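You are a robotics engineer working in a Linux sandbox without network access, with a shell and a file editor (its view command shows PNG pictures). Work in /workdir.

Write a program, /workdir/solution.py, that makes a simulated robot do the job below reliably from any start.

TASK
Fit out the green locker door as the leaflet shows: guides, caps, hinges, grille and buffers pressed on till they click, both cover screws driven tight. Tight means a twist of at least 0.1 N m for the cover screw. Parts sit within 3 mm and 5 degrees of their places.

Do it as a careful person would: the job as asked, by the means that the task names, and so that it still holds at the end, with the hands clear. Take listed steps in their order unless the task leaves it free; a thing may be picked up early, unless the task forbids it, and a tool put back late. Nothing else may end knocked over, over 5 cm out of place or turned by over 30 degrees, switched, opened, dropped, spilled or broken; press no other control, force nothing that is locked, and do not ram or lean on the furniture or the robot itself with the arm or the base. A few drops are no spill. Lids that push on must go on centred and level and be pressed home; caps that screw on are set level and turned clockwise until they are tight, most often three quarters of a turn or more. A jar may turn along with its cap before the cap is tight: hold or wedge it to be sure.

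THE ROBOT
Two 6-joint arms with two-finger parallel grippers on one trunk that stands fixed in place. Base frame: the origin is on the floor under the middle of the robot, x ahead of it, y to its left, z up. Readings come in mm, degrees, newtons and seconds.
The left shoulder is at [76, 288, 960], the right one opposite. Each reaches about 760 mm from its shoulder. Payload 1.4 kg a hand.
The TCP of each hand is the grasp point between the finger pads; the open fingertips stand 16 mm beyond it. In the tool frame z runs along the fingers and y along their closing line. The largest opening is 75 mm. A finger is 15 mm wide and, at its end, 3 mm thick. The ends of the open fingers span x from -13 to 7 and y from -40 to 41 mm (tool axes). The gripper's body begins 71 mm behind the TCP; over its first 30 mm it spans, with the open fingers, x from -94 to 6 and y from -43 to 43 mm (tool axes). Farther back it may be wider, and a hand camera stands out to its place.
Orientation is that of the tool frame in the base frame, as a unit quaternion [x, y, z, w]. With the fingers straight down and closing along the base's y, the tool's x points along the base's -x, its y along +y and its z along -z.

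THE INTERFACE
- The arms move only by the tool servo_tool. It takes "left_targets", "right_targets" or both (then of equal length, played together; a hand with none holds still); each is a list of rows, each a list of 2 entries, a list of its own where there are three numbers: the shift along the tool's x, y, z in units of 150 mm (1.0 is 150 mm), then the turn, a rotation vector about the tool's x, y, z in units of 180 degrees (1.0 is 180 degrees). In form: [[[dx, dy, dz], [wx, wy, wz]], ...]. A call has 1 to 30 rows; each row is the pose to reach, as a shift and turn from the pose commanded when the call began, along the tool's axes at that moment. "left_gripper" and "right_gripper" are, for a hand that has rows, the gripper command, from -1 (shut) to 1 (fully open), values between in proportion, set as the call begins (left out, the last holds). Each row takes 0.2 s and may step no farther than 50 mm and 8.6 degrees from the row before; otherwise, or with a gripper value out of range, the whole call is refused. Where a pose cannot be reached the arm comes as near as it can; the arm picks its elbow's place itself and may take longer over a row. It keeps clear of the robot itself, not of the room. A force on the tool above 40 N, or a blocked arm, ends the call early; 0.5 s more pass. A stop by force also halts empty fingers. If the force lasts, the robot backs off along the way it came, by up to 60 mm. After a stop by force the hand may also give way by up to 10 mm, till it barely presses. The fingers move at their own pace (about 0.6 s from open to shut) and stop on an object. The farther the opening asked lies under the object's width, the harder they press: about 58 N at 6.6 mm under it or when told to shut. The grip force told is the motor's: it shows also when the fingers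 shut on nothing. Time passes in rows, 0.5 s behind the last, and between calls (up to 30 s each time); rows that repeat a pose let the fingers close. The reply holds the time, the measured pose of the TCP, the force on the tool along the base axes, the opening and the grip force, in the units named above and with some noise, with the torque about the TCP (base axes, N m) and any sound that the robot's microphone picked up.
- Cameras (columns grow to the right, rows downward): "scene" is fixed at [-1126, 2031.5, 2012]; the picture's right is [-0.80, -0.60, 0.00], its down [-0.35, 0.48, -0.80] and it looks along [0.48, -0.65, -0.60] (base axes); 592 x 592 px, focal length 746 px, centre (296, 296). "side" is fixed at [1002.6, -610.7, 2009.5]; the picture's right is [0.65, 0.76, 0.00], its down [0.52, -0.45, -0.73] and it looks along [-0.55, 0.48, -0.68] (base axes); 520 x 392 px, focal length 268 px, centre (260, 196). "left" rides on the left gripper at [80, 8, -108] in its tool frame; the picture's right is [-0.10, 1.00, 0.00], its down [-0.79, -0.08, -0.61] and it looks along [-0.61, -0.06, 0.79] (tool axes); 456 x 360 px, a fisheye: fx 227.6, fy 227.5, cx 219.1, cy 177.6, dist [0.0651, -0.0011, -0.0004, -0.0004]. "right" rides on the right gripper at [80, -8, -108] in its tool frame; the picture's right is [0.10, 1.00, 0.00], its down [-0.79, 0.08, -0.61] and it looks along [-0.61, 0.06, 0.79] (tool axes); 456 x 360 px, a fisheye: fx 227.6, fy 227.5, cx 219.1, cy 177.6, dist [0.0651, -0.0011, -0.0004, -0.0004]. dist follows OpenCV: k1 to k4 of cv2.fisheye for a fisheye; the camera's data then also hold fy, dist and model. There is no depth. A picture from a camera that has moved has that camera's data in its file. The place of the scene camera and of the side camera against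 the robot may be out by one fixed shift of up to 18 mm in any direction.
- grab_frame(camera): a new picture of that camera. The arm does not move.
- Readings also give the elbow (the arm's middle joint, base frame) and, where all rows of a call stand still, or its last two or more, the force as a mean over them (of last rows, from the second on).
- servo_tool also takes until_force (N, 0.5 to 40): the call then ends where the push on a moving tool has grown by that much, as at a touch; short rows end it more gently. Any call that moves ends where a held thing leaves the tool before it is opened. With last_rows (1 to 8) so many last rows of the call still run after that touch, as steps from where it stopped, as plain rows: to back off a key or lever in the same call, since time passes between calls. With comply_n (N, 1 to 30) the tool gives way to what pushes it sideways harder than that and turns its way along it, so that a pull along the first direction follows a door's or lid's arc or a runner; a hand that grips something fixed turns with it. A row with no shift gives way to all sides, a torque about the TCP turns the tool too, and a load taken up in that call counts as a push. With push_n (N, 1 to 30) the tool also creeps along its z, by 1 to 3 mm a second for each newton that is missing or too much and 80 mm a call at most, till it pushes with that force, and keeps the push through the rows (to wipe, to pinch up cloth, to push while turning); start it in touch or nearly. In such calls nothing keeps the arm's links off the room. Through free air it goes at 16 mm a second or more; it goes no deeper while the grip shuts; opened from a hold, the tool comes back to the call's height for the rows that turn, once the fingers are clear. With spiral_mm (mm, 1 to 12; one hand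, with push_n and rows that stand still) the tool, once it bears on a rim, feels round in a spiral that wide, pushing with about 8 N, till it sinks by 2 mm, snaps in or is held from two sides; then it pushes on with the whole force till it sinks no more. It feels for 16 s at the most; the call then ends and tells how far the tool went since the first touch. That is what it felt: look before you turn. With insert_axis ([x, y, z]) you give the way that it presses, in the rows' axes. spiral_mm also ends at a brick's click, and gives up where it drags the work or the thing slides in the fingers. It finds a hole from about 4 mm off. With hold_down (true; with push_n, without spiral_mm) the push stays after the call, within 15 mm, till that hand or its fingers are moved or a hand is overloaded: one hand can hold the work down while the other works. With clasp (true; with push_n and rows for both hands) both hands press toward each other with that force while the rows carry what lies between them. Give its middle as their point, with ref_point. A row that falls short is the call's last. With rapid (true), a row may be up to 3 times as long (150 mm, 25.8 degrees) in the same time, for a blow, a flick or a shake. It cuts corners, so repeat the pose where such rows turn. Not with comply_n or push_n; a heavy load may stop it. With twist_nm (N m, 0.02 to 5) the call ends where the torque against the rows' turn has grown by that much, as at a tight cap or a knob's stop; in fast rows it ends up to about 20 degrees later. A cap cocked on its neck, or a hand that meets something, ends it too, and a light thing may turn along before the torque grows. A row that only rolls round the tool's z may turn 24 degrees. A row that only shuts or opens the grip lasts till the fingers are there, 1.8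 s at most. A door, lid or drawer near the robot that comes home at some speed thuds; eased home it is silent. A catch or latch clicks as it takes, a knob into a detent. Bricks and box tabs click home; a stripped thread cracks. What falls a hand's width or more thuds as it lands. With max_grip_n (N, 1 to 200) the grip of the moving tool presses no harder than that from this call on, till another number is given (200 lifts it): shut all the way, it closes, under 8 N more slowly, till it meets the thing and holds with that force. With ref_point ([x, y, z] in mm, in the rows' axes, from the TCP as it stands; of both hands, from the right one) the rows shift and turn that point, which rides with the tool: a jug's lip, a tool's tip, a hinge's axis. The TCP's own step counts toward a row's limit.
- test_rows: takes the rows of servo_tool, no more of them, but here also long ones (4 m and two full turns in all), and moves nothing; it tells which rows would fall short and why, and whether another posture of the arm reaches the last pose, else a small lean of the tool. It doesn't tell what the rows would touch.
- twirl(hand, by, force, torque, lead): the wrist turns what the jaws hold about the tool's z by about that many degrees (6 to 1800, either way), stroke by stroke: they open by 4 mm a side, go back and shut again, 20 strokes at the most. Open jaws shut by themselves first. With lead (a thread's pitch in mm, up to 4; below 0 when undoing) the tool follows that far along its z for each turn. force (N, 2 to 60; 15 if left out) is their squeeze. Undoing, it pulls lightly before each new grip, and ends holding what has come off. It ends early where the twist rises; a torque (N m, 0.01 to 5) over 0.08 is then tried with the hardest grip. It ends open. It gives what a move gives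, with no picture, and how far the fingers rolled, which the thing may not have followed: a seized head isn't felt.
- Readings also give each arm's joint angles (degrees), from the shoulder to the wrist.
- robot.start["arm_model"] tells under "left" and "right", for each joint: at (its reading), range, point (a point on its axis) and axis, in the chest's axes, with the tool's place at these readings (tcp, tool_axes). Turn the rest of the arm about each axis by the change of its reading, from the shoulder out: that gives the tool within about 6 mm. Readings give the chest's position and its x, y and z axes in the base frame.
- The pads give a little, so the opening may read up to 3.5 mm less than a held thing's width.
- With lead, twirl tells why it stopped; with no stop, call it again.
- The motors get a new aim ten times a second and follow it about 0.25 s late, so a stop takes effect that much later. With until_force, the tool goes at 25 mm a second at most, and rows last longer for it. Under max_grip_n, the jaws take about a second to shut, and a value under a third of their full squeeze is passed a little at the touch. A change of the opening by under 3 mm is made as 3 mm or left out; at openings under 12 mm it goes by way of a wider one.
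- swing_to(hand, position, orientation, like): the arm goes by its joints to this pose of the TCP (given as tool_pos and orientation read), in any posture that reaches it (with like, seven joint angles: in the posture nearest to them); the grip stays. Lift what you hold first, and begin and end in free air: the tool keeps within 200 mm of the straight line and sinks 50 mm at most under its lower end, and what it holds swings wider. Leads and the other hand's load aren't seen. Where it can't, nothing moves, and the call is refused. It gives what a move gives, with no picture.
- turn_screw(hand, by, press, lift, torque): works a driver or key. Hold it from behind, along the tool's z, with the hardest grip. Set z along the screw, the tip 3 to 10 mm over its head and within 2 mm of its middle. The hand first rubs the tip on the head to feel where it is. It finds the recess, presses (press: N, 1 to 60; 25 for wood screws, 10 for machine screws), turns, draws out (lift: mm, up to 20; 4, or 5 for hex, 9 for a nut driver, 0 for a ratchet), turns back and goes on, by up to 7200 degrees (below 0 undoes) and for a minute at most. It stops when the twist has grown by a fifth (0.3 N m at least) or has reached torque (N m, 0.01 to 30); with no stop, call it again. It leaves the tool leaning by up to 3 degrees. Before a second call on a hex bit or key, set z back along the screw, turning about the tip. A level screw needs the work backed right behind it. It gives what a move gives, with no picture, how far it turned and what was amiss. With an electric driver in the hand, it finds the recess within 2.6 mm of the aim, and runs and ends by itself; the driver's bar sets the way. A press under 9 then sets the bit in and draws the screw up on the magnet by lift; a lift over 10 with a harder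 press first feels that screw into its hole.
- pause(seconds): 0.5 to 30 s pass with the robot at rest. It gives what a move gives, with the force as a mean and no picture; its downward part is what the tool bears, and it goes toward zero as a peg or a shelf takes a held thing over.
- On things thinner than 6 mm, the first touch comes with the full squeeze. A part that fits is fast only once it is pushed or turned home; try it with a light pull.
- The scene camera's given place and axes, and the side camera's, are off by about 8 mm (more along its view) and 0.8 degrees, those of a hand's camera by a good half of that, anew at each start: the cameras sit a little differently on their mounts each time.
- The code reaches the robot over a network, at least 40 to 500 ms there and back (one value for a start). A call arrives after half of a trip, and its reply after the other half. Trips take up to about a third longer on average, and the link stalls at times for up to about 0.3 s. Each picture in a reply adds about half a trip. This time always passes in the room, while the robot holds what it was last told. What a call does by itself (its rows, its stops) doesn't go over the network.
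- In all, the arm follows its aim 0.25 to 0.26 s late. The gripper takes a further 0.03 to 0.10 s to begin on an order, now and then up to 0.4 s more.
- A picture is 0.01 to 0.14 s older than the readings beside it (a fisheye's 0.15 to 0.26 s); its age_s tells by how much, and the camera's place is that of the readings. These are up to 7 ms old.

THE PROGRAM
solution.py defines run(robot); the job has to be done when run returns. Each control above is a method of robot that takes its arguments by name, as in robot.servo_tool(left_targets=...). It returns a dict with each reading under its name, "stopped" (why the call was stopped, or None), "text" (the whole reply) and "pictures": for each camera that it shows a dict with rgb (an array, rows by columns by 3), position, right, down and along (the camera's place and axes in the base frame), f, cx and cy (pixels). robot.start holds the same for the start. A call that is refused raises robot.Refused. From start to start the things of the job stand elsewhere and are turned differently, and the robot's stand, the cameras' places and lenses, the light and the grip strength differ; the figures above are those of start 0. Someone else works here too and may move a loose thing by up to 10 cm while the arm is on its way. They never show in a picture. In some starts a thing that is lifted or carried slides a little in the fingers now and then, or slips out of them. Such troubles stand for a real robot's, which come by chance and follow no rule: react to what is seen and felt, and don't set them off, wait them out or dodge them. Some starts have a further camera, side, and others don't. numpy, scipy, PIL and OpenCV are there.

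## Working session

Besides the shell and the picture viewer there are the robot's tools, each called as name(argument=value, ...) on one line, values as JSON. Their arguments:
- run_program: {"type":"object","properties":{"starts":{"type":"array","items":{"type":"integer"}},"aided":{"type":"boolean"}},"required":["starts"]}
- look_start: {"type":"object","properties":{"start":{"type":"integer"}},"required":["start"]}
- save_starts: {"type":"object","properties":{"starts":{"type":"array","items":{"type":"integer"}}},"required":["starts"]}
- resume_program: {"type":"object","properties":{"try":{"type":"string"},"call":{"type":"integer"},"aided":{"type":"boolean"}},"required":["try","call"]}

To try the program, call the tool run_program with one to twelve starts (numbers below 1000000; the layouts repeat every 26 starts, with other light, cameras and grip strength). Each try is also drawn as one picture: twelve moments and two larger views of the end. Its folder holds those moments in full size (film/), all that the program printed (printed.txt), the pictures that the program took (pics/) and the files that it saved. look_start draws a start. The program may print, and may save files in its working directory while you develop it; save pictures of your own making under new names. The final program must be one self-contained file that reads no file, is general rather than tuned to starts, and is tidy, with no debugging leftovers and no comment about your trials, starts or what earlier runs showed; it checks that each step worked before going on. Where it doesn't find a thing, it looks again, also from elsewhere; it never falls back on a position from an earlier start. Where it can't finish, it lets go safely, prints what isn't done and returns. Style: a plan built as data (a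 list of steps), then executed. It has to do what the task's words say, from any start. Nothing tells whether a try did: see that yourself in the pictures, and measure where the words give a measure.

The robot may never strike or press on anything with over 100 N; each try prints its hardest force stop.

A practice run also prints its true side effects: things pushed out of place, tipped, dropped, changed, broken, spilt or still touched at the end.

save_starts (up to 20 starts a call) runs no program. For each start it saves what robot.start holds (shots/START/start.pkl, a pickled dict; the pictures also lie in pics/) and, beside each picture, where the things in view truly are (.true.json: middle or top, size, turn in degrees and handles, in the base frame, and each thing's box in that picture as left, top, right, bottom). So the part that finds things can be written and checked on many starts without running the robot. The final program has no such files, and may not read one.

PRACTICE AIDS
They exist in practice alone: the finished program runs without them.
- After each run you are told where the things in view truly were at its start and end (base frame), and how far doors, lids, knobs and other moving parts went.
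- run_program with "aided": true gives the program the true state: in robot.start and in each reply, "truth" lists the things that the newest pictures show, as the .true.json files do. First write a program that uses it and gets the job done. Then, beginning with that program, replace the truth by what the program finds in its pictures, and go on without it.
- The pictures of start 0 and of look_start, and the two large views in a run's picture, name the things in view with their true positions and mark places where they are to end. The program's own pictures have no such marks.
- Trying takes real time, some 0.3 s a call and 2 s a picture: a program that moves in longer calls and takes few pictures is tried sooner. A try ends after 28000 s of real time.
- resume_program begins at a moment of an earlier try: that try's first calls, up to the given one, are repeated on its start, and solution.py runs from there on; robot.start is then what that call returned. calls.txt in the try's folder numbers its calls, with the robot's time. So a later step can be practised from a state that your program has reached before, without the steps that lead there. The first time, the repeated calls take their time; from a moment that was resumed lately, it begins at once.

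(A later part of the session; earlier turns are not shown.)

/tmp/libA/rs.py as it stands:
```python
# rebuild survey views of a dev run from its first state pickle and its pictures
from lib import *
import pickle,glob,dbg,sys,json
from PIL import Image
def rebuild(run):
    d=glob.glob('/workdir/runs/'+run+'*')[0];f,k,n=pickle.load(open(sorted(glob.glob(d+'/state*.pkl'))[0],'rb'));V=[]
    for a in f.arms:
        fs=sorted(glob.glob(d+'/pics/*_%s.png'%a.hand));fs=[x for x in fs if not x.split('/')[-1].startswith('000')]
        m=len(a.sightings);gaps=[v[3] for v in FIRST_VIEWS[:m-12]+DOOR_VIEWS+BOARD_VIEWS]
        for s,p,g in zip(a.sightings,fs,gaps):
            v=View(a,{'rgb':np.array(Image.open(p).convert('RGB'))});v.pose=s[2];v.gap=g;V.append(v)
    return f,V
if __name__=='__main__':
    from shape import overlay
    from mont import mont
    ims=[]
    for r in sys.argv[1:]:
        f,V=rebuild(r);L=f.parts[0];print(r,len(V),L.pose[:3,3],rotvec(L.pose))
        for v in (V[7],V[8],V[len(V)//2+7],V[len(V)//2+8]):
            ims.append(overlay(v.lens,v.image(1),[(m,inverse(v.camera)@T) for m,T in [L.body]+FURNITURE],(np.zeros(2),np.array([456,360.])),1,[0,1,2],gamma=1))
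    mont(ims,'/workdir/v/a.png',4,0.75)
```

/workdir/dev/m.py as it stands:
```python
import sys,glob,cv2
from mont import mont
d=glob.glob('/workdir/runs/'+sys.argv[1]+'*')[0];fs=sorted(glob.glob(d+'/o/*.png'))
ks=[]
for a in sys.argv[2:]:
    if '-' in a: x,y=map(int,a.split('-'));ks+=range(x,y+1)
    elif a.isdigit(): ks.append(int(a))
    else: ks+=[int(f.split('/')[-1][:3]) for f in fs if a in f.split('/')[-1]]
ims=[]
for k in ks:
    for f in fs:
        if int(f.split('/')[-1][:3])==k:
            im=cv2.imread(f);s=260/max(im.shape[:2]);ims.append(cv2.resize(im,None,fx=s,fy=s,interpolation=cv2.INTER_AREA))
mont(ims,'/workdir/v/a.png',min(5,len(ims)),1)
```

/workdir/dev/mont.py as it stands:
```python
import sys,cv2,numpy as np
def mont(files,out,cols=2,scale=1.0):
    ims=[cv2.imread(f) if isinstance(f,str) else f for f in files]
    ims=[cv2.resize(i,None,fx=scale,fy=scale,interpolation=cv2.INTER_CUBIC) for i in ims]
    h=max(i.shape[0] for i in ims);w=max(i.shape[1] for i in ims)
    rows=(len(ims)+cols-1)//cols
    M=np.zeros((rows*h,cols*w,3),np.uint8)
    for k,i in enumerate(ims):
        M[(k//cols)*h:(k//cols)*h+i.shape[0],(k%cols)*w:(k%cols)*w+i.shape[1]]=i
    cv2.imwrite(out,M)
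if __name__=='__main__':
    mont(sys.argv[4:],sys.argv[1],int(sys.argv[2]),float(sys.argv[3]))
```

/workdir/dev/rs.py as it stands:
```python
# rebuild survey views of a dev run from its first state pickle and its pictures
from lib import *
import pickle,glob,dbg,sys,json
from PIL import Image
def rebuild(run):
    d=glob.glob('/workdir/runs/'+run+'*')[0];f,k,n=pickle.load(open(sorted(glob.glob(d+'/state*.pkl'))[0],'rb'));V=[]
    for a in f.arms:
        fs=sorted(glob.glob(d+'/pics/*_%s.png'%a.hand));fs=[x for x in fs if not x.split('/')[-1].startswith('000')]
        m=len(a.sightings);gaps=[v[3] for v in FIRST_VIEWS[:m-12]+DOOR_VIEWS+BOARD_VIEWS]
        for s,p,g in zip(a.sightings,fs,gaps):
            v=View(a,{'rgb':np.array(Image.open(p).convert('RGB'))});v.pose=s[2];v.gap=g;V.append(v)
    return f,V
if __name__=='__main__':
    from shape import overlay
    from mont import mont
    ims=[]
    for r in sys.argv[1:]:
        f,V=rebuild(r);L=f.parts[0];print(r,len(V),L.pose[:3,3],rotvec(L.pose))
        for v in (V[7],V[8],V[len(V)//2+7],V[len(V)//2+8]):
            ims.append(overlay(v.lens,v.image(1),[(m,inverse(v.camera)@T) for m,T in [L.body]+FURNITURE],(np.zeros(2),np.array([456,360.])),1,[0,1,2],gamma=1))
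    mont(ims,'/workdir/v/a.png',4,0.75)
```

```bash
cd /workdir/dev; python m.py 041_start101 46 47 48 49 50 62 63 64; sed -n 250,373p ../src/64_finding.py; grep -h "inspect" ../runs/04[1]_*/trace.txt ../runs/032_*/trace.txt | grep -c . 
```

```text
    sharpness = edges / (tiles + 2)
    part = Part(kind, pose, colours / 30 + edges + holes, min(2 * colours / (pixels + 20) + SLACK, sharpness), sharpness)
    part.info = "%d/%.2f/%.2f" % (part.score, 2 * colours / (pixels + 20), edges / (tiles + 2))  #DBG
    return part


def refined(kind, pose, evidence, scales, level=False, freedom=1.0):
    """The part near this pose that fits the views; a level one only slides and turns about the upright."""
    turn = min(12, 300 / kind.model.radius)
    prior = np.array([6, 6, 4, turn, turn, turn]) * freedom * ((1, 1, 0.1 / freedom, 0.01, 0.01, 1) if level else 1)
    others = {each.view: each.bodies for each in evidence}
    part = judged(kind, fit_body(kind.model, pose, list(others), others.get, prior, scales), evidence)
    part.level = level
    return part


def settled(part, evidence):
    """The part in the nearest pose in which it would lie still, if the views allow that."""
    other = part
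    for _ in range(2):
        other = refined(part.kind, evidence[0].ground.rested(part.kind, other.pose), evidence, (1,), True)
    return other if other.score > 0.87 * part.score else part


def ranked(parts):
    return sorted(parts, key=lambda part: -part.score)


def find_near(kind, evidence, spot):
    """The best account of a part of this kind near the spot, or None."""
    radius = kind.model.radius
    around = np.array([X, Y, -X, -Y, 0 * Z]) * min(radius, 80) * 0.6
    evidence = best_views(evidence, spot + around + evidence[0].ground.level(spot) * Z, 4)
    if not evidence:
        return None
    parts = ranked(refined(kind, pose, evidence, (2, 2, 1)) for pose in rough_poses(kind, evidence, spot, 6 if radius < 45 else 3))
    if not parts or parts[0].merit < 0.3:
        return None
    parts = ranked(refined(kind, part.pose, evidence, (2, 1, 1)) for part in parts[:2])
    parts = ranked(parts + [refined(kind, pose, evidence, (2, 1, 1)) for pose in kind.twins(parts[0].pose)])
    parts.insert(0, settled(parts[0], evidence))
    log("   ", kind.name, parts[0].centre.round(), parts[0].level, *["%s t%d" % (p.info, angle_between(p.pose[:3, 2], Z)) for p in parts])  #DBG
    return parts[0]


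def overlap(a, b):
    """The share of the smaller of two parts that lies within the other."""
    small, large = sorted((a, b), key=lambda part: part.kind.model.radius)
    return np.mean(large.kind.model.distance(carry(inverse(large.pose) @ small.pose, small.kind.filling[::5])) < 1)


def find_leaflet(evidence):
    """The leaflet: roughly from what hides the table, then from its white margin."""
    kind, grid = KINDS["leaflet"], level_grid((BOARD.high[0] + 24, -600), (330, 600), 6, TABLE)
    plan = sum(each.view.plan(np.clip(7.5 - each.known, -SURE, SURE) * each.trust, grid) for each in evidence)
    plan /= sum(each.view.plan(each.trust, grid) for each in evidence) + 1
    pose = best_rectangle(plan, grid, (0, -215), (120, 215), range(-20, 21, 2))[1]
    views = [each.view for each in best_views(evidence, carry(pose, kind.filling[::50]), 6)]
    slope = unit((145, 0, 261))
    edge = np.array([4 * Z + y * Y for y in range(-200, 201, 25)] + [4 * Z + up * slope + side * 210 * Y for side in BOTH for up in range(10, 130, 15)])
    inward = np.where(edge[:, 2:] > 4, -np.sign(edge[:, 1:2]) * Y, slope)
    for reach, cell, inset in ((10, 8, 7), (4, 2.5, 4)):
        steps = np.mgrid[-reach:reach + 1, -reach:reach + 1, -5:6].reshape(3, -1).T * (cell, cell, cell / 7)
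        poses = np.array([nudged(pose, np.r_[x, y, 0, 0, 0, turn]) for x, y, turn in steps])
        contrast = 0
        for view in views:
            light = np.where(view.blind, np.nan, np.log(view.image(1).sum(-1) + 30))
            inside, outside = (map_coordinates(light, view.project(carry(poses, edge + side * inset * inward)).T[::-1], order=0, cval=np.nan) for side in BOTH)
            contrast += np.nansum(np.clip(inside - outside, -0.2, 0.2), 0)
        pose = poses[contrast.argmax()]
    return Part(kind, pose)


def find_parts(evidence, names, closer, low=WORKTOP[0], high=WORKTOP[1], plain=0.9):
    """Yields as many of the named parts as the views show, the plainest first. Each one becomes known to the evidence.

    closer(spot) gives more evidence on a doubtful find."""
    found, tried, names, grid = [], [], list(names), level_grid(low, high, 3, 0)
    ground = evidence[0].ground
    taken = Relief(evidence[0].bodies, *WORKTOP, TABLE - 1)

    def account(kind, spot):
        for other, place, part in tried:
            if other is kind and np.linalg.norm(place - spot) < 8:
                return part
        tried.append([kind, spot, find_near(kind, evidence, spot)])
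        return tried[-1][2]

    def believed(part):
        rivals = [account(kind, part.centre * (1, 1, 0)) for kind in map(KINDS.get, sorted(set(names)))
                  if kind.bulk > part.kind.bulk and likelihood(PAINTS[part.kind.paint][:3], PAINTS[kind.paint]) > 3]
        part = ranked([part] + [rival for rival in rivals if rival and rival.merit > 0.9 and overlap(rival, part) > 0.3])[0]
        if part.merit > 1.25 or not part.kind.tumbles:
            return part
        more = closer(part.centre)
        evidence.extend(more)
        better = find_near(part.kind, evidence, part.centre * (1, 1, 0)) if more else part
        for entry in tried:
            entry[2] = better if entry[2] is part else entry[2]
        return better if better and better.plainness > plain else None

    for count, least in ((2, 1.4), (5, 1.25), (6, 0.9), (10, 0.5), (25, 0.5)):
        plans = paint_plans(evidence, sorted({KINDS[name].paint for name in names}), grid) if names else {}
        for kind in sorted((KINDS[name] for name in names), key=lambda kind: -kind.bulk):
            if kind.name not in names or (count < 6 and kind.model.radius < 13 and len(set(names)) > 1):
                continue
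            free = (ground.at(grid) >= TABLE) & ~widened(taken.at(grid) > ground.at(grid), 3)
            offers = []
            for spot in likely_spots(kind, plans[kind.paint] * free, grid, count):
                part = account(kind, spot)
                if part and part.merit > least and all(overlap(part, other) < 0.15 for other in found):
                    offers.append(part)
                    if part.merit > 1.4:
                        break
            part = next(filter(None, map(believed, sorted(offers, key=lambda part: -part.merit)[:3])), None)
            if part:
                found.append(part)
                names.remove(part.kind.name)
                tried = [each for each in tried if np.linalg.norm((each[1] - part.centre)[:2]) > part.kind.model.radius + 20]
                log("found", part.kind.name, part.centre.round(), part.info, part.level)  #DBG
                taken.add(*part.body)
                for each in evidence:
                    each.add(part.body)
                yield part
229
```

View /workdir/v/a.png

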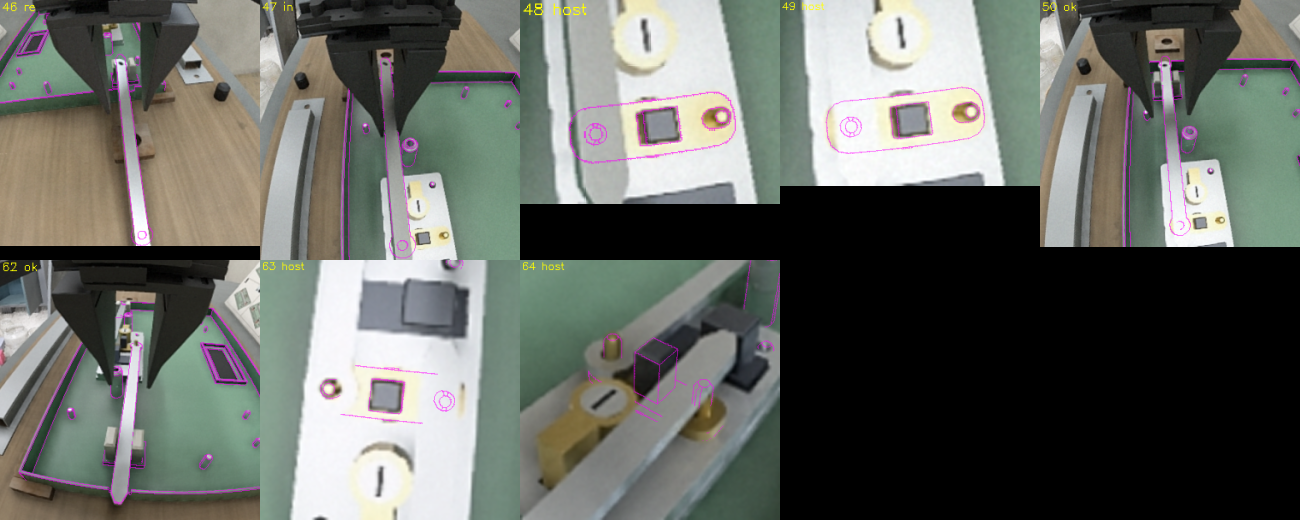

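```bash
cd /workdir; sed -n '/^# 7 /,/^# 8 /p' runs/041_start101/trace.txt | sed -n '/MISHAP/,/deliver/p' | grep -v '^ *[0-9.]* [lr] ' | cut -c1-220; ls runs/041_start101/pics | grep -c png; sed -n 1,161p src/60_bench.py
```

```text
  MISHAP stopped in row 7 (left hand): the held thing left the tool; the commanded pose is now the measured one
   way 1 0
   look [0.1 0.4 0.  0.2 0.  0.1] ok 0.71
   way 3 0
   look [-0.3 -0.3  1.2 -0.  -0.1 -0. ] ok 0.71
   way 4 0
   look [-0.5  0.4 -0.5  0.2  0.2 -0.1] ok 0.70
      rough latch rod [-59.7 256.2   0. ] 0.82
    latch rod [-71. 201.  32.] False 150/0.08/0.52 t95 150/0.08/0.52 t95 147/0.09/0.50 t95 136/0.37/0.29 t6
      rough latch rod [-62.7 211.2   0. ] 0.38
    latch rod [-74. 220.  33.] False 182/0.15/0.64 t84 182/0.15/0.64 t84 175/0.16/0.61 t83 135/0.34/0.33 t3
      rough latch rod [-68.7 139.2   0. ] 0.26
    latch rod [-63. 205.  19.] True 372/0.82/0.94 t11 219/0.33/0.64 t2 209/0.31/0.58 t1 205/0.33/0.59 t3
      rough latch rod [-140.7  151.2    0. ] 0.48
    latch rod [-68. 220.  26.] False 280/0.80/0.87 t87 280/0.80/0.87 t87 269/0.77/0.80 t88 263/0.73/0.77 t91
   way 3 0
   look [ 0.1 -0.2  0.4 -0.  -0.1 -0.1] ok 0.70
      rough latch rod [-63.2 204.8   0. ] 0.34
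    latch rod [-63. 218.  17.] True 561/1.23/1.14 t9 396/0.75/0.82 t8 385/0.70/0.80 t5 377/0.68/0.84 t1
found latch rod [-63. 218.  17.] 561/1.23/1.14 True
 fetch 0.9 [-62.9 218.1  16.8] l p2 pad1 pitch9 sl0
   way 3 0
   look [-0.1  0.5  0.   0.1  0.  -0.1] ok 0.70
  recheck True 192/1.46/1.60 [ 0.3  3.2 -0.2  0.  -0.   0.1]
   pic 46 call 715
   eased [-0.5  0.2 -0.   0.2  0.3 -0. ] 
 deliver 0 [-70.    0.   16.8]
252


# ---------------------------------------------------------------- what the cameras see

CLEAR_OF_HAND = ((0, 0), (456, 280))


@dataclass(eq=False)
class Part:
    kind: Kind
    pose: np.ndarray
    score: float = 0.0
    merit: float = 0.0
    sharpness: float = 0.0
    level: bool = False
    sure: bool = True
    seen_close: bool = False
    fitted: bool = False
    seat: np.ndarray | None = None
    host: "Part | None" = None

    @property
    def body(self):
        return self.kind.model, self.pose

    @property
    def centre(self):
        return carry(self.pose, self.kind.centre)

    @property
    def plainness(self):
        """Its merit, less where that rests on few pixels."""
        return self.merit * np.sqrt(np.clip(self.score / 35, 0, 1))


class View:
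    """A picture from a hand, with the pose and the opening of that hand."""

    def __init__(self, arm, picture):
        self.arm, self.lens, self.pose, self.gap = arm, arm.lens, arm.pose, arm.gap
        self.joints, self.slack = arm.joints, arm.slack
        self.images = {1: picture["rgb"].astype(np.float32)}

    def image(self, scale):
        if scale not in self.images:
            self.images[scale] = cv2.resize(self.images[1], None, fx=1 / scale, fy=1 / scale, interpolation=cv2.INTER_AREA)
        return self.images[scale]

    @property
    def camera(self):
        return self.pose @ self.arm.mount

    def blind(self):
        """Where the hand, or the edge of the lens, hides the room."""
        hidden = self.draw([], None, 1, 1).label[RIM:-RIM, RIM:-RIM] > 0
        hidden[CLEAR_OF_HAND[1][1] - 20:] = True
        hidden |= self.lens.table(1, 1)[2, RIM:-RIM, RIM:-RIM] < np.cos(np.radians(60))
        return cv2.dilate(hidden.astype(np.uint8), np.ones((7, 7))) > 0

    def sees(self, points):
        u, v = np.clip(self.project(points), 0, self.lens.size - 1).astype(int).T
        return ~self.blind[v, u] & (np.minimum(np.minimum(u, v), self.lens.size[0] - 1 - u) > 0)

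    def project(self, points):
        return self.lens.project(carry(inverse(self.camera), points))

    def plan(self, values, grid):
        """Values of the pixels, summed into the cells of a grid in the room."""
        pixels = self.project(grid).astype(np.float32)
        (a, b), (c, d) = np.moveaxis(np.gradient(pixels, axis=(0, 1)), -1, 1)
        return (cv2.remap(values, pixels, None, cv2.INTER_LINEAR).T * np.abs(a * d - b * c).T).T

    def draw(self, bodies, window, scale=1, fine=2):
        """A drawing of these bodies, and after them the hand."""
        eye = inverse(self.camera)
        bodies = bodies + gripper_bodies(self.arm.hand, self.pose, self.gap)
        return Drawing(self.lens, [(model, eye @ pose) for model, pose in bodies], window, scale, fine)

    def window(self, model, pose, margin=8):
        pixels = self.project(carry(pose, model.outline))
        return pixels.min(0) - margin, pixels.max(0) + margin


def fit_mount(arm, views):
    """Find how the camera sits on its hand, from the fingers in its pictures."""
    given, step = nudged(arm.mount, np.array([0, 0, 0, 0, 0.5, 0])), np.zeros(6)
    for scale in (8, 4, 4, 2, 2, 1, 1):
        arm.mount = nudged(given, step)
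        found = [(view.draw([], CLEAR_OF_HAND, scale).marks(view.image(scale), [1, 2]), frame((0, view.gap / 2, 0)))
                 for view in views]
        step, _ = least_squares(lambda x: np.concatenate(
            [marks.errors(arm.lens, inverse(nudged(given, x)) @ pose) for marks, pose in found]) / (1 + len(views)),
            [5, 4, 5, 0.3, 0.3, 0.3], step)
    arm.mount = nudged(given, step)


def fit_view(view, landmarks, others, prior, scales):
    """Move the view's pose till the landmarks lie where the picture shows them. Gives the information and the share that agree."""
    guess, step = view.pose, np.zeros(6)
    for scale in scales:
        marks = view.draw(landmarks + others, CLEAR_OF_HAND, scale).marks(view.image(scale), range(len(landmarks)))

        def errors(x):
            return marks.errors(view.lens, inverse(nudged(guess, x) @ view.arm.mount) @ landmarks[0][1]) / 3

        step, information = least_squares(errors, prior, step, knee=0.8)
        view.pose = nudged(guess, step)
    return information, np.sum(np.abs(errors(step)) < 0.6) / (len(marks.spreads) + 10)


def fit_body(model, guess, views, others, prior, scales):
    """The pose near the guess at which the views show a body; others(view) lists what else is there.

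    The body's size is left a little free, so that it does not decide how far away the body is."""
    middle, step = carry(guess, model.middle), np.zeros(7)
    prior = block_diag(prior if np.ndim(prior) == 2 else np.diag(np.square(prior)), 1.5 ** 2)
    for scale in scales:
        pose, found = nudged(guess, step[:6], middle), []
        for view in views:
            drawing = view.draw([(model, pose)] + others(view), view.window(model, pose, 4 + 2 * scale), scale)
            found.append((view.lens, inverse(view.camera), drawing.marks(view.image(scale), [0])))

        def errors(x):
            moved = nudged(guess, x[:6], middle) @ frame(-model.middle * x[6] / 100, np.eye(3) * (1 + x[6] / 100))
            return np.concatenate([marks.errors(lens, eye @ moved) / 2 for lens, eye, marks in found])

        step, _ = least_squares(errors, prior, step, knee=1.2, rounds=3)
    log("      size %.1f" % step[6]) if len(views) == 1 and 0 else 0  #DBG
    return nudged(guess, step[:6], middle)


def level_grid(low, high, cell, height):
    grid = np.moveaxis(np.mgrid[low[0]:high[0]:cell, low[1]:high[1]:cell], 0, -1)
    return np.dstack([grid, np.broadcast_to(height, grid.shape[:2])])


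def best_rectangle(plan, grid, low, high, headings):
    """The most that a rectangle can cover of a plan, and its pose there."""
    cell, best = grid[1, 0, 0] - grid[0, 0, 0], []
    around = np.moveaxis(np.mgrid[-40:41, -40:41], 0, -1) * cell
    for heading in headings:
        spots = around @ rot(heading * Z)[:2, :2]
        inside = ((spots > low) & (spots < high)).all(-1).astype(np.float32)
        scores = cv2.filter2D(plan, -1, inside, borderType=cv2.BORDER_CONSTANT)
        best.append((scores.max(), frame(grid[np.unravel_index(scores.argmax(), scores.shape)], heading * Z)))
    return max(best, key=first)


def find_kit(views):
    """The pose of the kit, in the frame of the views, at which the door best covers the green in their pictures."""
    masks, found = [], []
    for view in views:
        red, green, blue = np.moveaxis(cv2.blur(view.image(1) + 8, (3, 3)), -1, 0)
        masks.append(np.clip((green / np.maximum(red, blue) - 1.06) * 20, -1, 1) * ~view.blind)
    for height in range(670, 870, 10):
        grid = level_grid((150, -600), (950, 600), 6, height)
        plan = sum(view.plan(mask, grid) for view, mask in zip(views, masks))
        found.append(best_rectangle(plan, grid, DOOR.low[:2], DOOR.high[:2], range(-32, 33, 4)))
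    score, pose = max(found, key=first)
    return shifted(pose, -DOOR.middle) if score > 8000 else None
```

```bash
cd /workdir; for r in 041_start123 041_start125 041_start81 041_start101; do grep -A1 -E '^  height' runs/$r/trace.txt | grep -B1 ' look' | grep -v '^--' | sed -e 's/  */ /g' -e 's/\[ /[/g' | paste - - | cut -c1-110; done; sed -n 1,60p src/10_geometry.py | grep -n -A3 "def within"; grep -n -A3 "def within" src/*.py
```

```text
 height [2.6 2.6 4.3 0.7 -0.8 -0.1]	 look [0.3 -1. 0.6 -0. -0.1 -0. ] ok 0.67
 height [-0.9 -0.1 4.3 0.2 -0.7 0.2]	 look [-0.1 -0.4 0.6 0.1 -0.1 -0. ] ok 0.68
 height [2.5 -0.4 7.5 -0.9 -1.4 -0.8]	 look [0.1 -0.4 1.6 -0.3 -0.2 0. ] ok 0.65
 height [1.1 2.8 6.7 -0.5 -0.3 0.2]	 look [1.4 -1.8 1.3 0.1 -0.1 -0.2] ok 0.73
 height [0.7 2.2 4.7 -1.3 0.1 0.2]	 look [1.3 -2.4 2. 0.2 -0.1 -0.3] ok 0.71
 height [3.1 3.5 5.6 3.6 -2. 0.8]	 look [1.6 1.8 3.2 0.4 -0.5 0.1] ok 0.67
 height [1.5 1.2 4. 0.7 -0.6 0.3]	 look [0.3 -1.4 1.3 0.1 -0.1 0. ] ok 0.69
 height [-0.3 0.5 5.2 -1.1 1. -0.3]	 look [-0.6 -1. -0. -0. 0. -0. ] ok 0.69
 height [0.1 0.4 0.8 0.9 -2.4 -0.1]	 look [0.5 -0.9 1. 0. -0.3 0. ] ok 0.69
 height [3.7 2.9 8.4 1.4 -1.5 -0. ]	 look [0.4 0.1 2.2 0.3 -0.3 0. ] ok 0.59
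 height [2.2 3.3 7.9 1. -0.6 0.2]	 look [0.8 -0.9 2. 0.2 -0.3 -0.1] ok 0.54
 height [-3.4 -0.7 8.3 0.3 2.4 0.4]	 look [0. -0.6 0.6 0. -0. -0. ] ok 0.77
 height [-0.1 -1.6 7.4 -0.8 0.1 -0.2]	 look [-0.3 0.9 0.9 -0. -0.1 0.1] ok 0.78
 height [0.6 -0.3 6.9 -0.1 0.3 0.4]	 look [0. 0.3 1.6 -0.2 -0.1 0.1] ok 0.78
 height [0.6 0.9 4.7 1.4 -0.5 -0.1]	 look [-0.3 0.7 0.5 0.1 0. 0.1] ok 0.83
 height [0.4 0.2 0.7 0.3 -2.1 -0.1]	 look [0.2 -1.3 0.8 0. -0.1 -0. ] ok 0.67
 height [1.2 0.2 8.7 -0.6 0.3 -0.2]	 look [0. -1.1 1.5 -0.1 -0.3 -0.2] ok 0.68
 height [0.4 0.3 8.2 0.1 -0.1 -0.1]	 look [1.2 -0.4 1. 0.1 -0.1 0.1] ok 0.78
 height [1. -0.6 8.8 0.1 -0.6 -0.1]	 look [0.4 -0.5 1.3 -0.1 -0.1 -0. ] ok 0.76
 height [1.1 -1.4 11.3 -0.7 0. 0.3]	 look [-0.4 -0.2 0.2 -0.1 0. 0. ] ok 0.82
 height [1.4 -1.4 4.8 -0.4 -2. 0.3]	 look [0.3 0.5 1.5 -0.1 -0.3 0.2] ok 0.78
 height [4.7 0.4 4.7 0.5 -2. 0.1]	 look [-1.3 -1.4 0.6 0.1 -0.1 -0.3] ok 0.77
 height [0.4 2.7 1.5 3.9 -1.4 0.1]	 look [0.7 -0.7 1.1 0.1 -0.1 -0.1] ok 0.36
 height [-1.1 -3.1 8.7 -1.9 0.3 0.4]	 look [1.1 0.3 0.6 -0.1 0.2 0.3] ok 0.68
 height [1. -1.4 5.8 -1.6 -0.2 -0. ]	 look [0.3 0.2 0.6 -0.1 -0. 0.1] ok 0.64
 height [0.5 -0.2 4.8 -0.8 0. 0.1]	 look [0.5 -0.9 1.1 0.1 -0.1 -0.2] ok 0.74
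 height [0.7 0.2 0.4 0.3 -0.8 -0.2]	 look [0.2 -1.7 0.6 -0.1 -0.2 -0.1] ok 0.66
 height [3.4 3.4 8.7 1.6 -2.6 -0.4]	 look [0. -0.1 2.3 0.2 -0.3 0. ] ok 0.64
src/10_geometry.py:89:def within(step, shift, turn):
src/10_geometry.py-90-    return np.linalg.norm(step[:3]) < shift and np.linalg.norm(step[3:]) < turn
src/10_geometry.py-91-
src/10_geometry.py-92-
```

```bash
cd /workdir; grep -B3 -A14 "pic 63 " runs/041_start123/trace.txt | tail -4 | cut -c1-150;  sed -n '/pic 63 /,/pic 64 /p' runs/041_start123/trace.txt | cut -c1-170 | tail -14; cat src/40_kinematics.py | sed -n 35,76p
```

```text
 any place 0.8
   way 1 0
1136.9 r 25 {} [-147.5 -344.5   44.6] F [ 6.1 -2.8 -1.6] Mz -0.09 gap 2.9 55.1  
1138.5 r 4 {} [-147.2 -344.7   40.3] F [0.2 0.  3.3] Mz -0.03 gap 2.9 55.0  
1124.9 r 1 {} [-144.9 -344.5   29.9] F [-4.8  1.9  1.3] Mz -0.04 gap 26.2 0.0  
1125.8 r 1 {} [-145.  -344.5   29.5] F [-2.9  1.8  2.4] Mz 0.0 gap 26.2 0.1  
1126.8 r 1 {} [-145.6 -345.3   27.5] F [-0.1  0.8  2.8] Mz -0.04 gap 26.2 0.1  
   eased [-0.2 -0.1  0.1 -0.1 -0.3  0.1] 
1128.6 r 4 {'gripper': -1.0} [-146.3 -346.4   26.4] F [-0.2  1.3  2. ] Mz -0.08 gap 2.9 55.2  
1130.6 r 6 {} [-145.9 -346.9   53.7] F [ 0.4 -0.5 -4.2] Mz 0.04 gap 2.9 54.7  
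 deliver None None
 any place 0.8
   way 1 0
1136.9 r 25 {} [-147.5 -344.5   44.6] F [ 6.1 -2.8 -1.6] Mz -0.09 gap 2.9 55.1  
1138.5 r 4 {} [-147.2 -344.7   40.3] F [0.2 0.  3.3] Mz -0.03 gap 2.9 55.0  
   look [ 0.7  1.4 -0.3 -0.2 -0.   0. ] ok 0.59
  inhand False -1/-1.53/0.23 [ 0.3  1.6  0.8  4.7  1.7 -0.2] -1/-1.52/0.28 [ 0.2  1.5  0.9  3.4  2.3 -0.5]
   pic 64 call 620
        turn = rot(axis * angle)
        pose = pose @ frame(point - turn @ point, turn)
    return pose @ frame((281, 0, 83.7), DOWN), np.array(points), np.array(axes)


def solve(hand, poses, zero=(0,) * 6):
    """Joint angles for one or many tool poses, and how far inside the arm's range they lie (below 0: outside)."""
    turn = poses[..., :3, :3] @ DOWN
    wrist = poses[..., :3, 3] + poses[..., :3, :3] @ [-44, 0, -166.3] - shoulder(hand) - 60 * X
    heading = np.arctan2(wrist[..., 1], wrist[..., 0])
    c, s = np.cos(heading)[..., None], np.sin(heading)[..., None]
    ahead, aside = c * turn[..., 0, :] + s * turn[..., 1, :], c * turn[..., 1, :] - s * turn[..., 0, :]
    pitch = np.arctan2(ahead[..., 2], turn[..., 2, 2])
    out = np.hypot(wrist[..., 0], wrist[..., 1]) - 20 + WRIST * np.sin(pitch)
    up = wrist[..., 2] + WRIST * np.cos(pitch)
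    cosine = (out ** 2 + up ** 2 - UPPER_ARM ** 2 - FOREARM ** 2) / (2 * UPPER_ARM * FOREARM)
    straightest = np.cos(np.radians(LEAST_BEND + max(zero[2], -3)))
    bend = np.arccos(np.clip(cosine, -1, straightest))
    lift = np.arctan2(out, up) - np.arctan2(FOREARM * np.sin(bend), UPPER_ARM + FOREARM * np.cos(bend))
    elbow = bend + np.radians(ELBOW_STRAIGHT)
    joints = np.degrees(np.stack([heading, lift, elbow, pitch - lift - elbow, np.arcsin(np.clip(-aside[..., 2], -1, 1)),
                                  np.arctan2(aside[..., 0], aside[..., 1])], -1)) - zero
    stretch = (straightest - cosine) * UPPER_ARM * FOREARM / (UPPER_ARM + FOREARM) / 2
    ahead = (poses[..., 0, :3] @ HAND_BALLS[:, :3].T - HAND_BALLS[:, 3]).min(-1) + poses[..., 0, 3] - TRUNK
    return joints, np.min([np.minimum(joints - JOINT_LOW, JOINT_HIGH - joints).min(-1), stretch, ahead / 3], 0)


def jacobian(tool, points, axes):
    return np.r_[np.radians(np.cross(axes, tool[:3, 3] - points)).T, axes.T]


def gravity_torques(tool, points, axes):
    """Rough torques (N m) of the arm's own weight at its joints."""
    masses = ((points[2], 1.2, 1), ((points[2] + points[3]) / 2, 1.0, 2), (points[3], 0.5, 2), (points[4], 0.5, 3),
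              (carry(tool, (-44, 0, -110)), 1.0, 5))
    return sum(9.81e-3 * mass * (np.cross(place - points, -Z) * axes).sum(1) * (np.arange(6) <= link)
               for place, mass, link in masses)


def leaning(yaw, pitch):
    """The tool's orientation when it points down but for a lean by pitch toward the heading yaw."""
    return rot(yaw * Z) @ rot(-pitch * Y) @ DOWN
```

```bash
cd /workdir; grep -v '^ *[0-9.]* [lr] \|way\|look\|eased' runs/039_start97/trace.txt | sed -e 's/  */ /g' | tail -70 | cut -c1-170; cat dev/fq.py
```

```text
 pic 35 call 1543
 height [ 0.3 0.1 1. -0.1 -0.3 -0.2]
 inspect True True 48/1.04/2.14 [ 0.5 -0.4 0.7 0.8 0.6 0. ] 47/1.01/2.23 [-0.8 1. 2.1 1.3 0.3 0. ]
 pic 36 call 1556
# 20 fit push cap call 1556 real 719 cpu 190
 fetch 1.6 [ 58.5 -237.9 9.6] r p0 pad3 pitch24 sl0
 recheck True 48/1.31/1.99 [ 0.2 0.2 0.1 0. 0. -0. ] 38/1.23/1.65
 pic 37 call 1560
 deliver 0 [ 22. -141.8 4.8]
 inhand False 27/1.00/1.59 [ 0.2 0.7 0.4 0.5 -0.5 0.4] 28/0.99/1.57 [-0.1 -0.6 1. -0.8 -1. 1.5]
 pic 38 call 1573
 height [ 0.2 0.7 -1.1 0.4 -0.3 -0.4]
 inspect True True 23/0.67/1.28 [ 0.4 0.5 0.3 -0.2 0.2 0. ] 22/0.66/1.39 [ 0.6 1.3 0.2 2.4 -1.9 0. ]
 pic 39 call 1588
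# 21 fit buffer call 1588 real 765 cpu 192
 fetch 6.2 [ 133.6 -150.5 6.8] r p2 pad4 pitch45 sl0
 recheck True 31/0.81/1.72 [ 0.1 0.2 0. 0. -0. -0.6] 26/0.78/1.67
 pic 40 call 1590
 deliver None [-143.7 -333.2 7.1]
 inhand False 29/0.66/1.82 [-0.1 0.6 -0. 1.8 0.2 -0.6] 29/0.74/1.73 [ 3. -0.1 -0.8 1.9 -8.1 -2.3]
 pic 41 call 1603
 fetch 3.0 [-144.2 -344.5 6.7] r p0 pad3 pitch-35 sl0
 recheck True 39/1.22/1.99 [-2. -0.6 0. 0. 0. -0.2] 34/1.19/1.47
 pic 42 call 1613
 deliver None [-143.7 239.5 0. ]
 inhand False 8/-0.05/1.15 [ 0.6 -0. 0.1 -0.2 -2.5 -0. ] 9/-0.08/1.20 [ 1.2 -0.6 0.2 1. -5.3 -0.2]
 pic 43 call 1627
 fetch 0.5 [-144. 239.8 11.1] l p1 pad1 pitch14 sl0
 recheck True 37/0.83/1.81 [ 0.8 -0.4 -0. -0. -0. -0. ] 30/0.52/1.52
 pic 44 call 1639
 deliver 0 [-92. 103. 2.8]
 inhand False 8/0.43/0.51 [ 0.2 0. -0.1 0.1 0. -0.4] 9/0.48/0.79 [ 2.5 -0.2 -2.4 0.3 1.6 -0.4]
 pic 45 call 1649
 height [ 0.7 -0.1 0.4 0. -0.2 -0.4]
 height [ 0.1 -0.4 -0.6 0.2 0.1 -0.4]
 inspect True True 19/0.55/0.91 [-0.6 -0. -0.1 -0.1 -0.6 0. ] 20/0.57/0.96 [-1.4 -0. 1.2 -1.6 -5.3 0. ]
 pic 46 call 1660
# 22 fit buffer call 1660 real 904 cpu 203
 fetch inf [ 111.5 -192.3 6.7] 
 rough [np.float64(0.9), np.float64(1.2), np.float64(1.2)]
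 recheck True 46/0.94/1.60 [ 0.3 0.7 0. -0. -0. 0.2] 27/0.46/1.20
 pic 47 call 1663
 deliver None None
 any place 3.3
 inhand False 8/0.29/0.69 [ 4. 1.5 0.6 0.5 -2.9 0.4] 10/0.64/0.80 [ 3.9 1.2 0.5 -0.1 2.6 -1.1]
 pic 48 call 1678
 fetch 2.9 [-159. -48.5 6.7] l p0 pad3 pitch-34 sl0
 recheck False 6/-0.83/0.83 [-1.1 1. 0. 0. 0. 1. ] 7/-0.61/0.71
 pic 49 call 1691
 MISHAP the buffer does not lie as it did
 rough buffer [-163. -40.5 0. ] 0.64
 buffer [-162. -40. 7.] True 135/1.09/1.66 t90 136/1.09/1.62 t90 117/0.94/1.44 t82 116/0.94/1.38 t83
found buffer [-162. -40. 7.] 135/1.09/1.66 True
 fetch 3.0 [-161.5 -39.8 6.9] l p0 pad4 pitch55 sl0
 recheck True 39/0.82/1.60 [-0.2 -1. -0. 0. -0. -1. ]
 pic 50 call 1704
 deliver None [-159.7 87.5 0. ]
 inhand False 11/0.64/0.95 [ 0.2 0.3 -1.1 -0.9 1.4 0.2] 15/0.73/1.26 [ 0.4 -0.1 -8.6 -2.4 2.1 1.6]
 pic 51 call 1716
 fetch 0.5 [-158.8 87.7 11.1] r p1 pad1 pitch10 sl0
 recheck True 38/1.00/1.72 [ 1.8 0.4 0. -0. -0. -0. ]
 pic 52 call 1731
 deliver 0 [ -92. -103. 2.8]
 inhand False 19/0.70/1.20 [-0.2 -0.1 -0.1 -0.1 1.9 -0.2] 19/0.72/1.27 [ 1. 0.1 -1.8 -0.4 3.3 -0.3]
 pic 53 call 1743
 height [-0.8 -0. 0.7 -0.4 1.9 -0.1]
 height [-1.4 -0.1 -0.7 -0.5 1.9 -0.1]
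 inspect True True 27/0.67/1.54 [ 0. 0.2 0. 0. -0. 0. ] 27/0.67/1.45 [-0. 0.2 -0. -0.2 0.6 0. ]
 pic 54 call 1756
# end real 1076 cpu 225
from rs import *
import time
for r in sys.argv[1:]:
    f,V=rebuild(r);dbg.LOG=open('/tmp/fq%s.log'%r,'w');t=time.time()
    E=[Evidence(v,FURNITURE) for v in V];L=find_leaflet(E);[e.add(L.body) for e in E]
    P=list(find_parts(E,["screwdriver"] + [s.name for s in PLAN if s.action == "fit"],lambda s:[],plain=.5))
    print(r,'%.0fs'%(time.time()-t),L.pose[:2,3],len(P),' | '.join('%s %s %.2f'%(p.kind.name,p.centre.round(),p.merit) for p in P if p.merit<1.3 or p.kind.name=='hinge'),flush=True)
```

```bash
cd /workdir; sed -n '/^# 16 /,/^# 18 /p' runs/039_start97/trace.txt | grep -v '^ *[0-9.]* [lr] \|way\|look\|eased\|rough\|height' | sed -e 's/  */ /g' | cut -c1-140 | grep -n . | sed -n 1,75p; cat dev/rs.py
```

```text
1:# 16 fit hinge call 1229 real 70 cpu 11
2: fetch 3.8 [ -56.1 -310.7 12. ] r p0 pad0 pitch35 sl0
3: recheck True 49/0.18/1.06 [-1.3 0.3 -0.1 -0. -0. -0.4] -3/-0.43/0.49 0/-0.48/0.58 35/-0.12/0.86
4: pic 6 call 1232
5: deliver None [-140.9 250.1 -0. ]
6: inhand False 52/0.15/1.07 [ 0.2 2.6 2. 6.1 -0.7 0.5] 55/0.18/1.07 [ 1.2 -0.4 1.5 -1.8 -1.4 -2.5]
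7: pic 7 call 1246
8: fetch 2.4 [-142.6 240.9 11.5] l p0 pad3 pitch44 sl0
9: recheck True 218/1.49/1.63 [ 0.3 -0.3 0.1 0. 0. 0.2] 81/1.05/0.56 109/1.34/0.81 165/1.35/0.99
10: pic 8 call 1259
11: deliver 6 [ 75.7 108. 6.4]
12: inhand False 84/0.14/1.05 [ 0.9 -0.1 -0. 0.1 -2.6 0.4] 92/0.13/1.13 [ 1.2 0.1 0.2 -0.6 -5.7 -0.5]
13: pic 9 call 1273
14: MISHAP the hinge sits badly in the fingers
15: deliver None None
16: any place 2.3
17: inhand False 228/1.61/1.55 [-0.5 0.7 0.3 1. 0.9 0.3] 191/1.41/1.21 [-1.3 2. -0.6 -3. -2.3 1.4]
18: pic 10 call 1277
19: fetch 2.4 [ 36.2 251.5 11.5] l p0 pad3 pitch44 sl0
20: recheck True 226/1.60/1.46 [ 0.4 -0.3 0.2 -0. -0. -1.2] 109/1.16/0.70 124/1.44/0.98 176/1.38/1.10
21: pic 11 call 1287
22: deliver 6 [ 75.7 108. 6.4]
23: inhand False 80/0.07/1.09 [-0.2 -0.4 -0.6 -0.2 -2. 1. ] 87/0.07/1.25 [-1.6 -0.3 -0.3 0.1 -1.6 1.4]
24: pic 12 call 1301
25: MISHAP the hinge sits badly in the fingers
26: deliver None None
27: any place 2.2
28: inhand False 190/1.51/1.15 [-0.8 1.1 0.3 1.7 1.2 0.2] 159/1.29/0.88 [-0.9 1.6 -1. -3.5 -2.3 0.9]
29: pic 13 call 1306
30: fetch 2.4 [ 36.9 251.4 11.5] l p0 pad3 pitch44 sl0
31: recheck True 218/1.59/1.41 [ 1.1 -0.8 0.3 -0. 0. -0.7] 128/1.20/1.02 115/1.43/0.77 169/1.37/1.03
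32: pic 14 call 1316
33: deliver 6 [ 75.7 108. 6.4]
34: inhand False 72/0.12/0.94 [-0. -0.2 -0.4 0.1 -1.9 0.6] 75/0.11/1.02 [-1.2 -0.1 -0.1 0.1 -2. 0.7]
35: pic 15 call 1328
36: MISHAP the hinge sits badly in the fingers
37: deliver None None
38: any place 2.3
39: inhand False 155/1.19/0.94 [-0.9 0.1 0.3 -0.3 1.2 -0.1] 125/1.00/0.70 [-1.9 0.7 -1.6 -0.3 -1.1 0. ]
40: pic 16 call 1332
41: fetch 2.4 [ 37. 251.8 11.5] l p0 pad3 pitch44 sl0
42: recheck True 215/1.54/1.42 [-0. -0.7 0. -0. -0. -0.1] 96/1.12/0.70 108/1.42/0.75 163/1.34/0.93
43: pic 17 call 1341
44: deliver 6 [ 75.7 108. 6.4]
45: inhand False 88/0.09/1.23 [ 0.7 0. -0.3 0.1 -2. -0. ] 92/0.08/1.27 [ 1. 0.1 -0.2 -0.3 -3.5 -0.4]
46: pic 18 call 1350
47: MISHAP the hinge sits badly in the fingers
48: deliver None None
49: any place 2.3
50: inhand False 213/1.59/1.36 [-0.6 1. 0.5 1.8 1.3 0.1] 174/1.38/0.98 [-1.3 1.4 -0.6 -2.8 -2.2 2.7]
51: pic 19 call 1354
52: fetch 2.4 [ 37.5 250.2 11.5] l p0 pad3 pitch44 sl0
53: recheck True 216/1.59/1.41 [ 1.4 -0.1 0.2 0. 0. 0.2] 105/1.16/0.76 115/1.41/0.87 167/1.37/1.03
54: pic 20 call 1368
55: deliver 6 [ 75.7 108. 6.4]
56: inhand False 92/0.14/1.21 [-0.1 -0. -0.5 0.3 -1.6 0.2] 98/0.13/1.19 [ 0.2 0.1 -0.3 -0.1 -4.7 -0.1]
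57: pic 21 call 1379
58: inhand False 104/0.68/0.86 [-0.6 -0.2 0.8 0.1 1.4 0.2] 111/0.68/0.98 [-1.8 -0.1 0.9 -0.6 3.1 -0.4]
59: pic 22 call 1397
60: inspect False False -58/-1.33/0.44 [ 0.2 0.8 -0.1 -0.1 1.7 0. ] -46/-1.07/0.49 [-3.3 1.7 6.9 -8.1 -0.9 -6.5]
61: pic 23 call 1407
62: inspect False False -39/-1.13/0.72 [-0.1 1.1 -0.5 -0.4 2.4 -0.5] -39/-0.98/0.53 [ 1.9 3.4 2.4 1. -4.4 4.5]
63: pic 24 call 1409
64: inspect False False -93/-1.18/0.47 [-0.6 1.1 0.1 -0. 1.7 -0.2] -87/-0.97/0.41 [ 0.2 2.9 5.4 -6.1 -4. -1.7]
65: pic 25 call 1411
66: hinge [155. 240. 9.] False 64/0.30/0.47 t120 64/0.30/0.47 t120 57/0.37/0.46 t148 52/0.27/0.34 t55 45/0.12/0.55 t115 29/0.37/0.25 t55
67: hinge [119. 107. 22.] False 61/0.10/0.36 t8 61/0.10/0.36 t8 53/-0.02/0.45 t174 40/0.12/0.39 t178 29/0.13/0.30 t134 20/-0.08/0.26 t5
68: hinge [172. 237. 6.] False 55/0.30/0.51 t139 55/0.30/0.51 t139 50/0.15/0.41 t142 49/0.28/0.43 t141 42/0.31/0.51 t37 11/-0.15/0.30 t41
69: hinge [167. 189. 6.] False 58/0.40/0.42 t134 58/0.40/0.42 t134 56/0.46/0.47 t131 55/0.42/0.46 t36 28/0.29/0.71 t41 6/0.27/0.22 t134
70: hinge [166. 172. 5.] False 60/0.33/0.51 t173 60/0.33/0.51 t173 54/0.39/0.46 t138 30/0.31/0.28 t12 14/-0.17/0.55 t8 11/0.25/0.15 t172
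71: hinge [115. 112. 1.] False 54/-0.08/1.28 t73 54/-0.08/1.28 t73 45/-0.08/0.52 t112 32/0.14/0.30 t136 4/-0.36/0.35 t85 -4/0.16/0.08 t114
72: hinge [127. 107. 12.] True 27/0.13/0.37 t1 31/0.15/0.43 t42 27/0.23/0.31 t133 18/0.03/0.20 t162 17/-0.08/0.41 t44 11/0.17/0.26 t119
73: hinge [184. 146. -3.] False 36/0.34/0.81 t72 36/0.34/0.81 t72 24/-0.01/0.48 t2 11/0.17/0.22 t68 10/-0.04/0.49 t106 0/0.00/0.00 t107
74: hinge [174. 36. 12.] False 30/0.13/0.67 t93 30/0.13/0.67 t93 29/0.14/0.70 t94 19/0.17/0.24 t151 10/-0.33/0.49 t88 0/0.08/0.04 t85
75: hinge [153. 157. 9.] False 49/0.23/0.36 t110 49/0.23/0.36 t110 47/0.13/0.37 t6 38/0.18/0.43 t119 37/0.17/0.24 t57 8/0.13/0.08 t68
# rebuild survey views of a dev run from its first state pickle and its pictures
from lib import *
import pickle,glob,dbg,sys,json
from PIL import Image
def rebuild(run):
    d=glob.glob('/workdir/runs/'+run+'*')[0];f,k,n=pickle.load(open(sorted(glob.glob(d+'/state*.pkl'))[0],'rb'));V=[]
    for a in f.arms:
        fs=sorted(glob.glob(d+'/pics/*_%s.png'%a.hand));fs=[x for x in fs if not x.split('/')[-1].startswith('000')]
        m=len(a.sightings);gaps=[v[3] for v in FIRST_VIEWS[:m-12]+DOOR_VIEWS+BOARD_VIEWS]
        for s,p,g in zip(a.sightings,fs,gaps):
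            v=View(a,{'rgb':np.array(Image.open(p).convert('RGB'))});v.pose=s[2];v.gap=g;V.append(v)
    return f,V
if __name__=='__main__':
    from shape import overlay
    from mont import mont
    ims=[]
    for r in sys.argv[1:]:
        f,V=rebuild(r);L=f.parts[0];print(r,len(V),L.pose[:3,3],rotvec(L.pose))
        for v in (V[7],V[8],V[len(V)//2+7],V[len(V)//2+8]):
            ims.append(overlay(v.lens,v.image(1),[(m,inverse(v.camera)@T) for m,T in [L.body]+FURNITURE],(np.zeros(2),np.array([456,360.])),1,[0,1,2],gamma=1))
    mont(ims,'/workdir/v/a.png',4,0.75)
```

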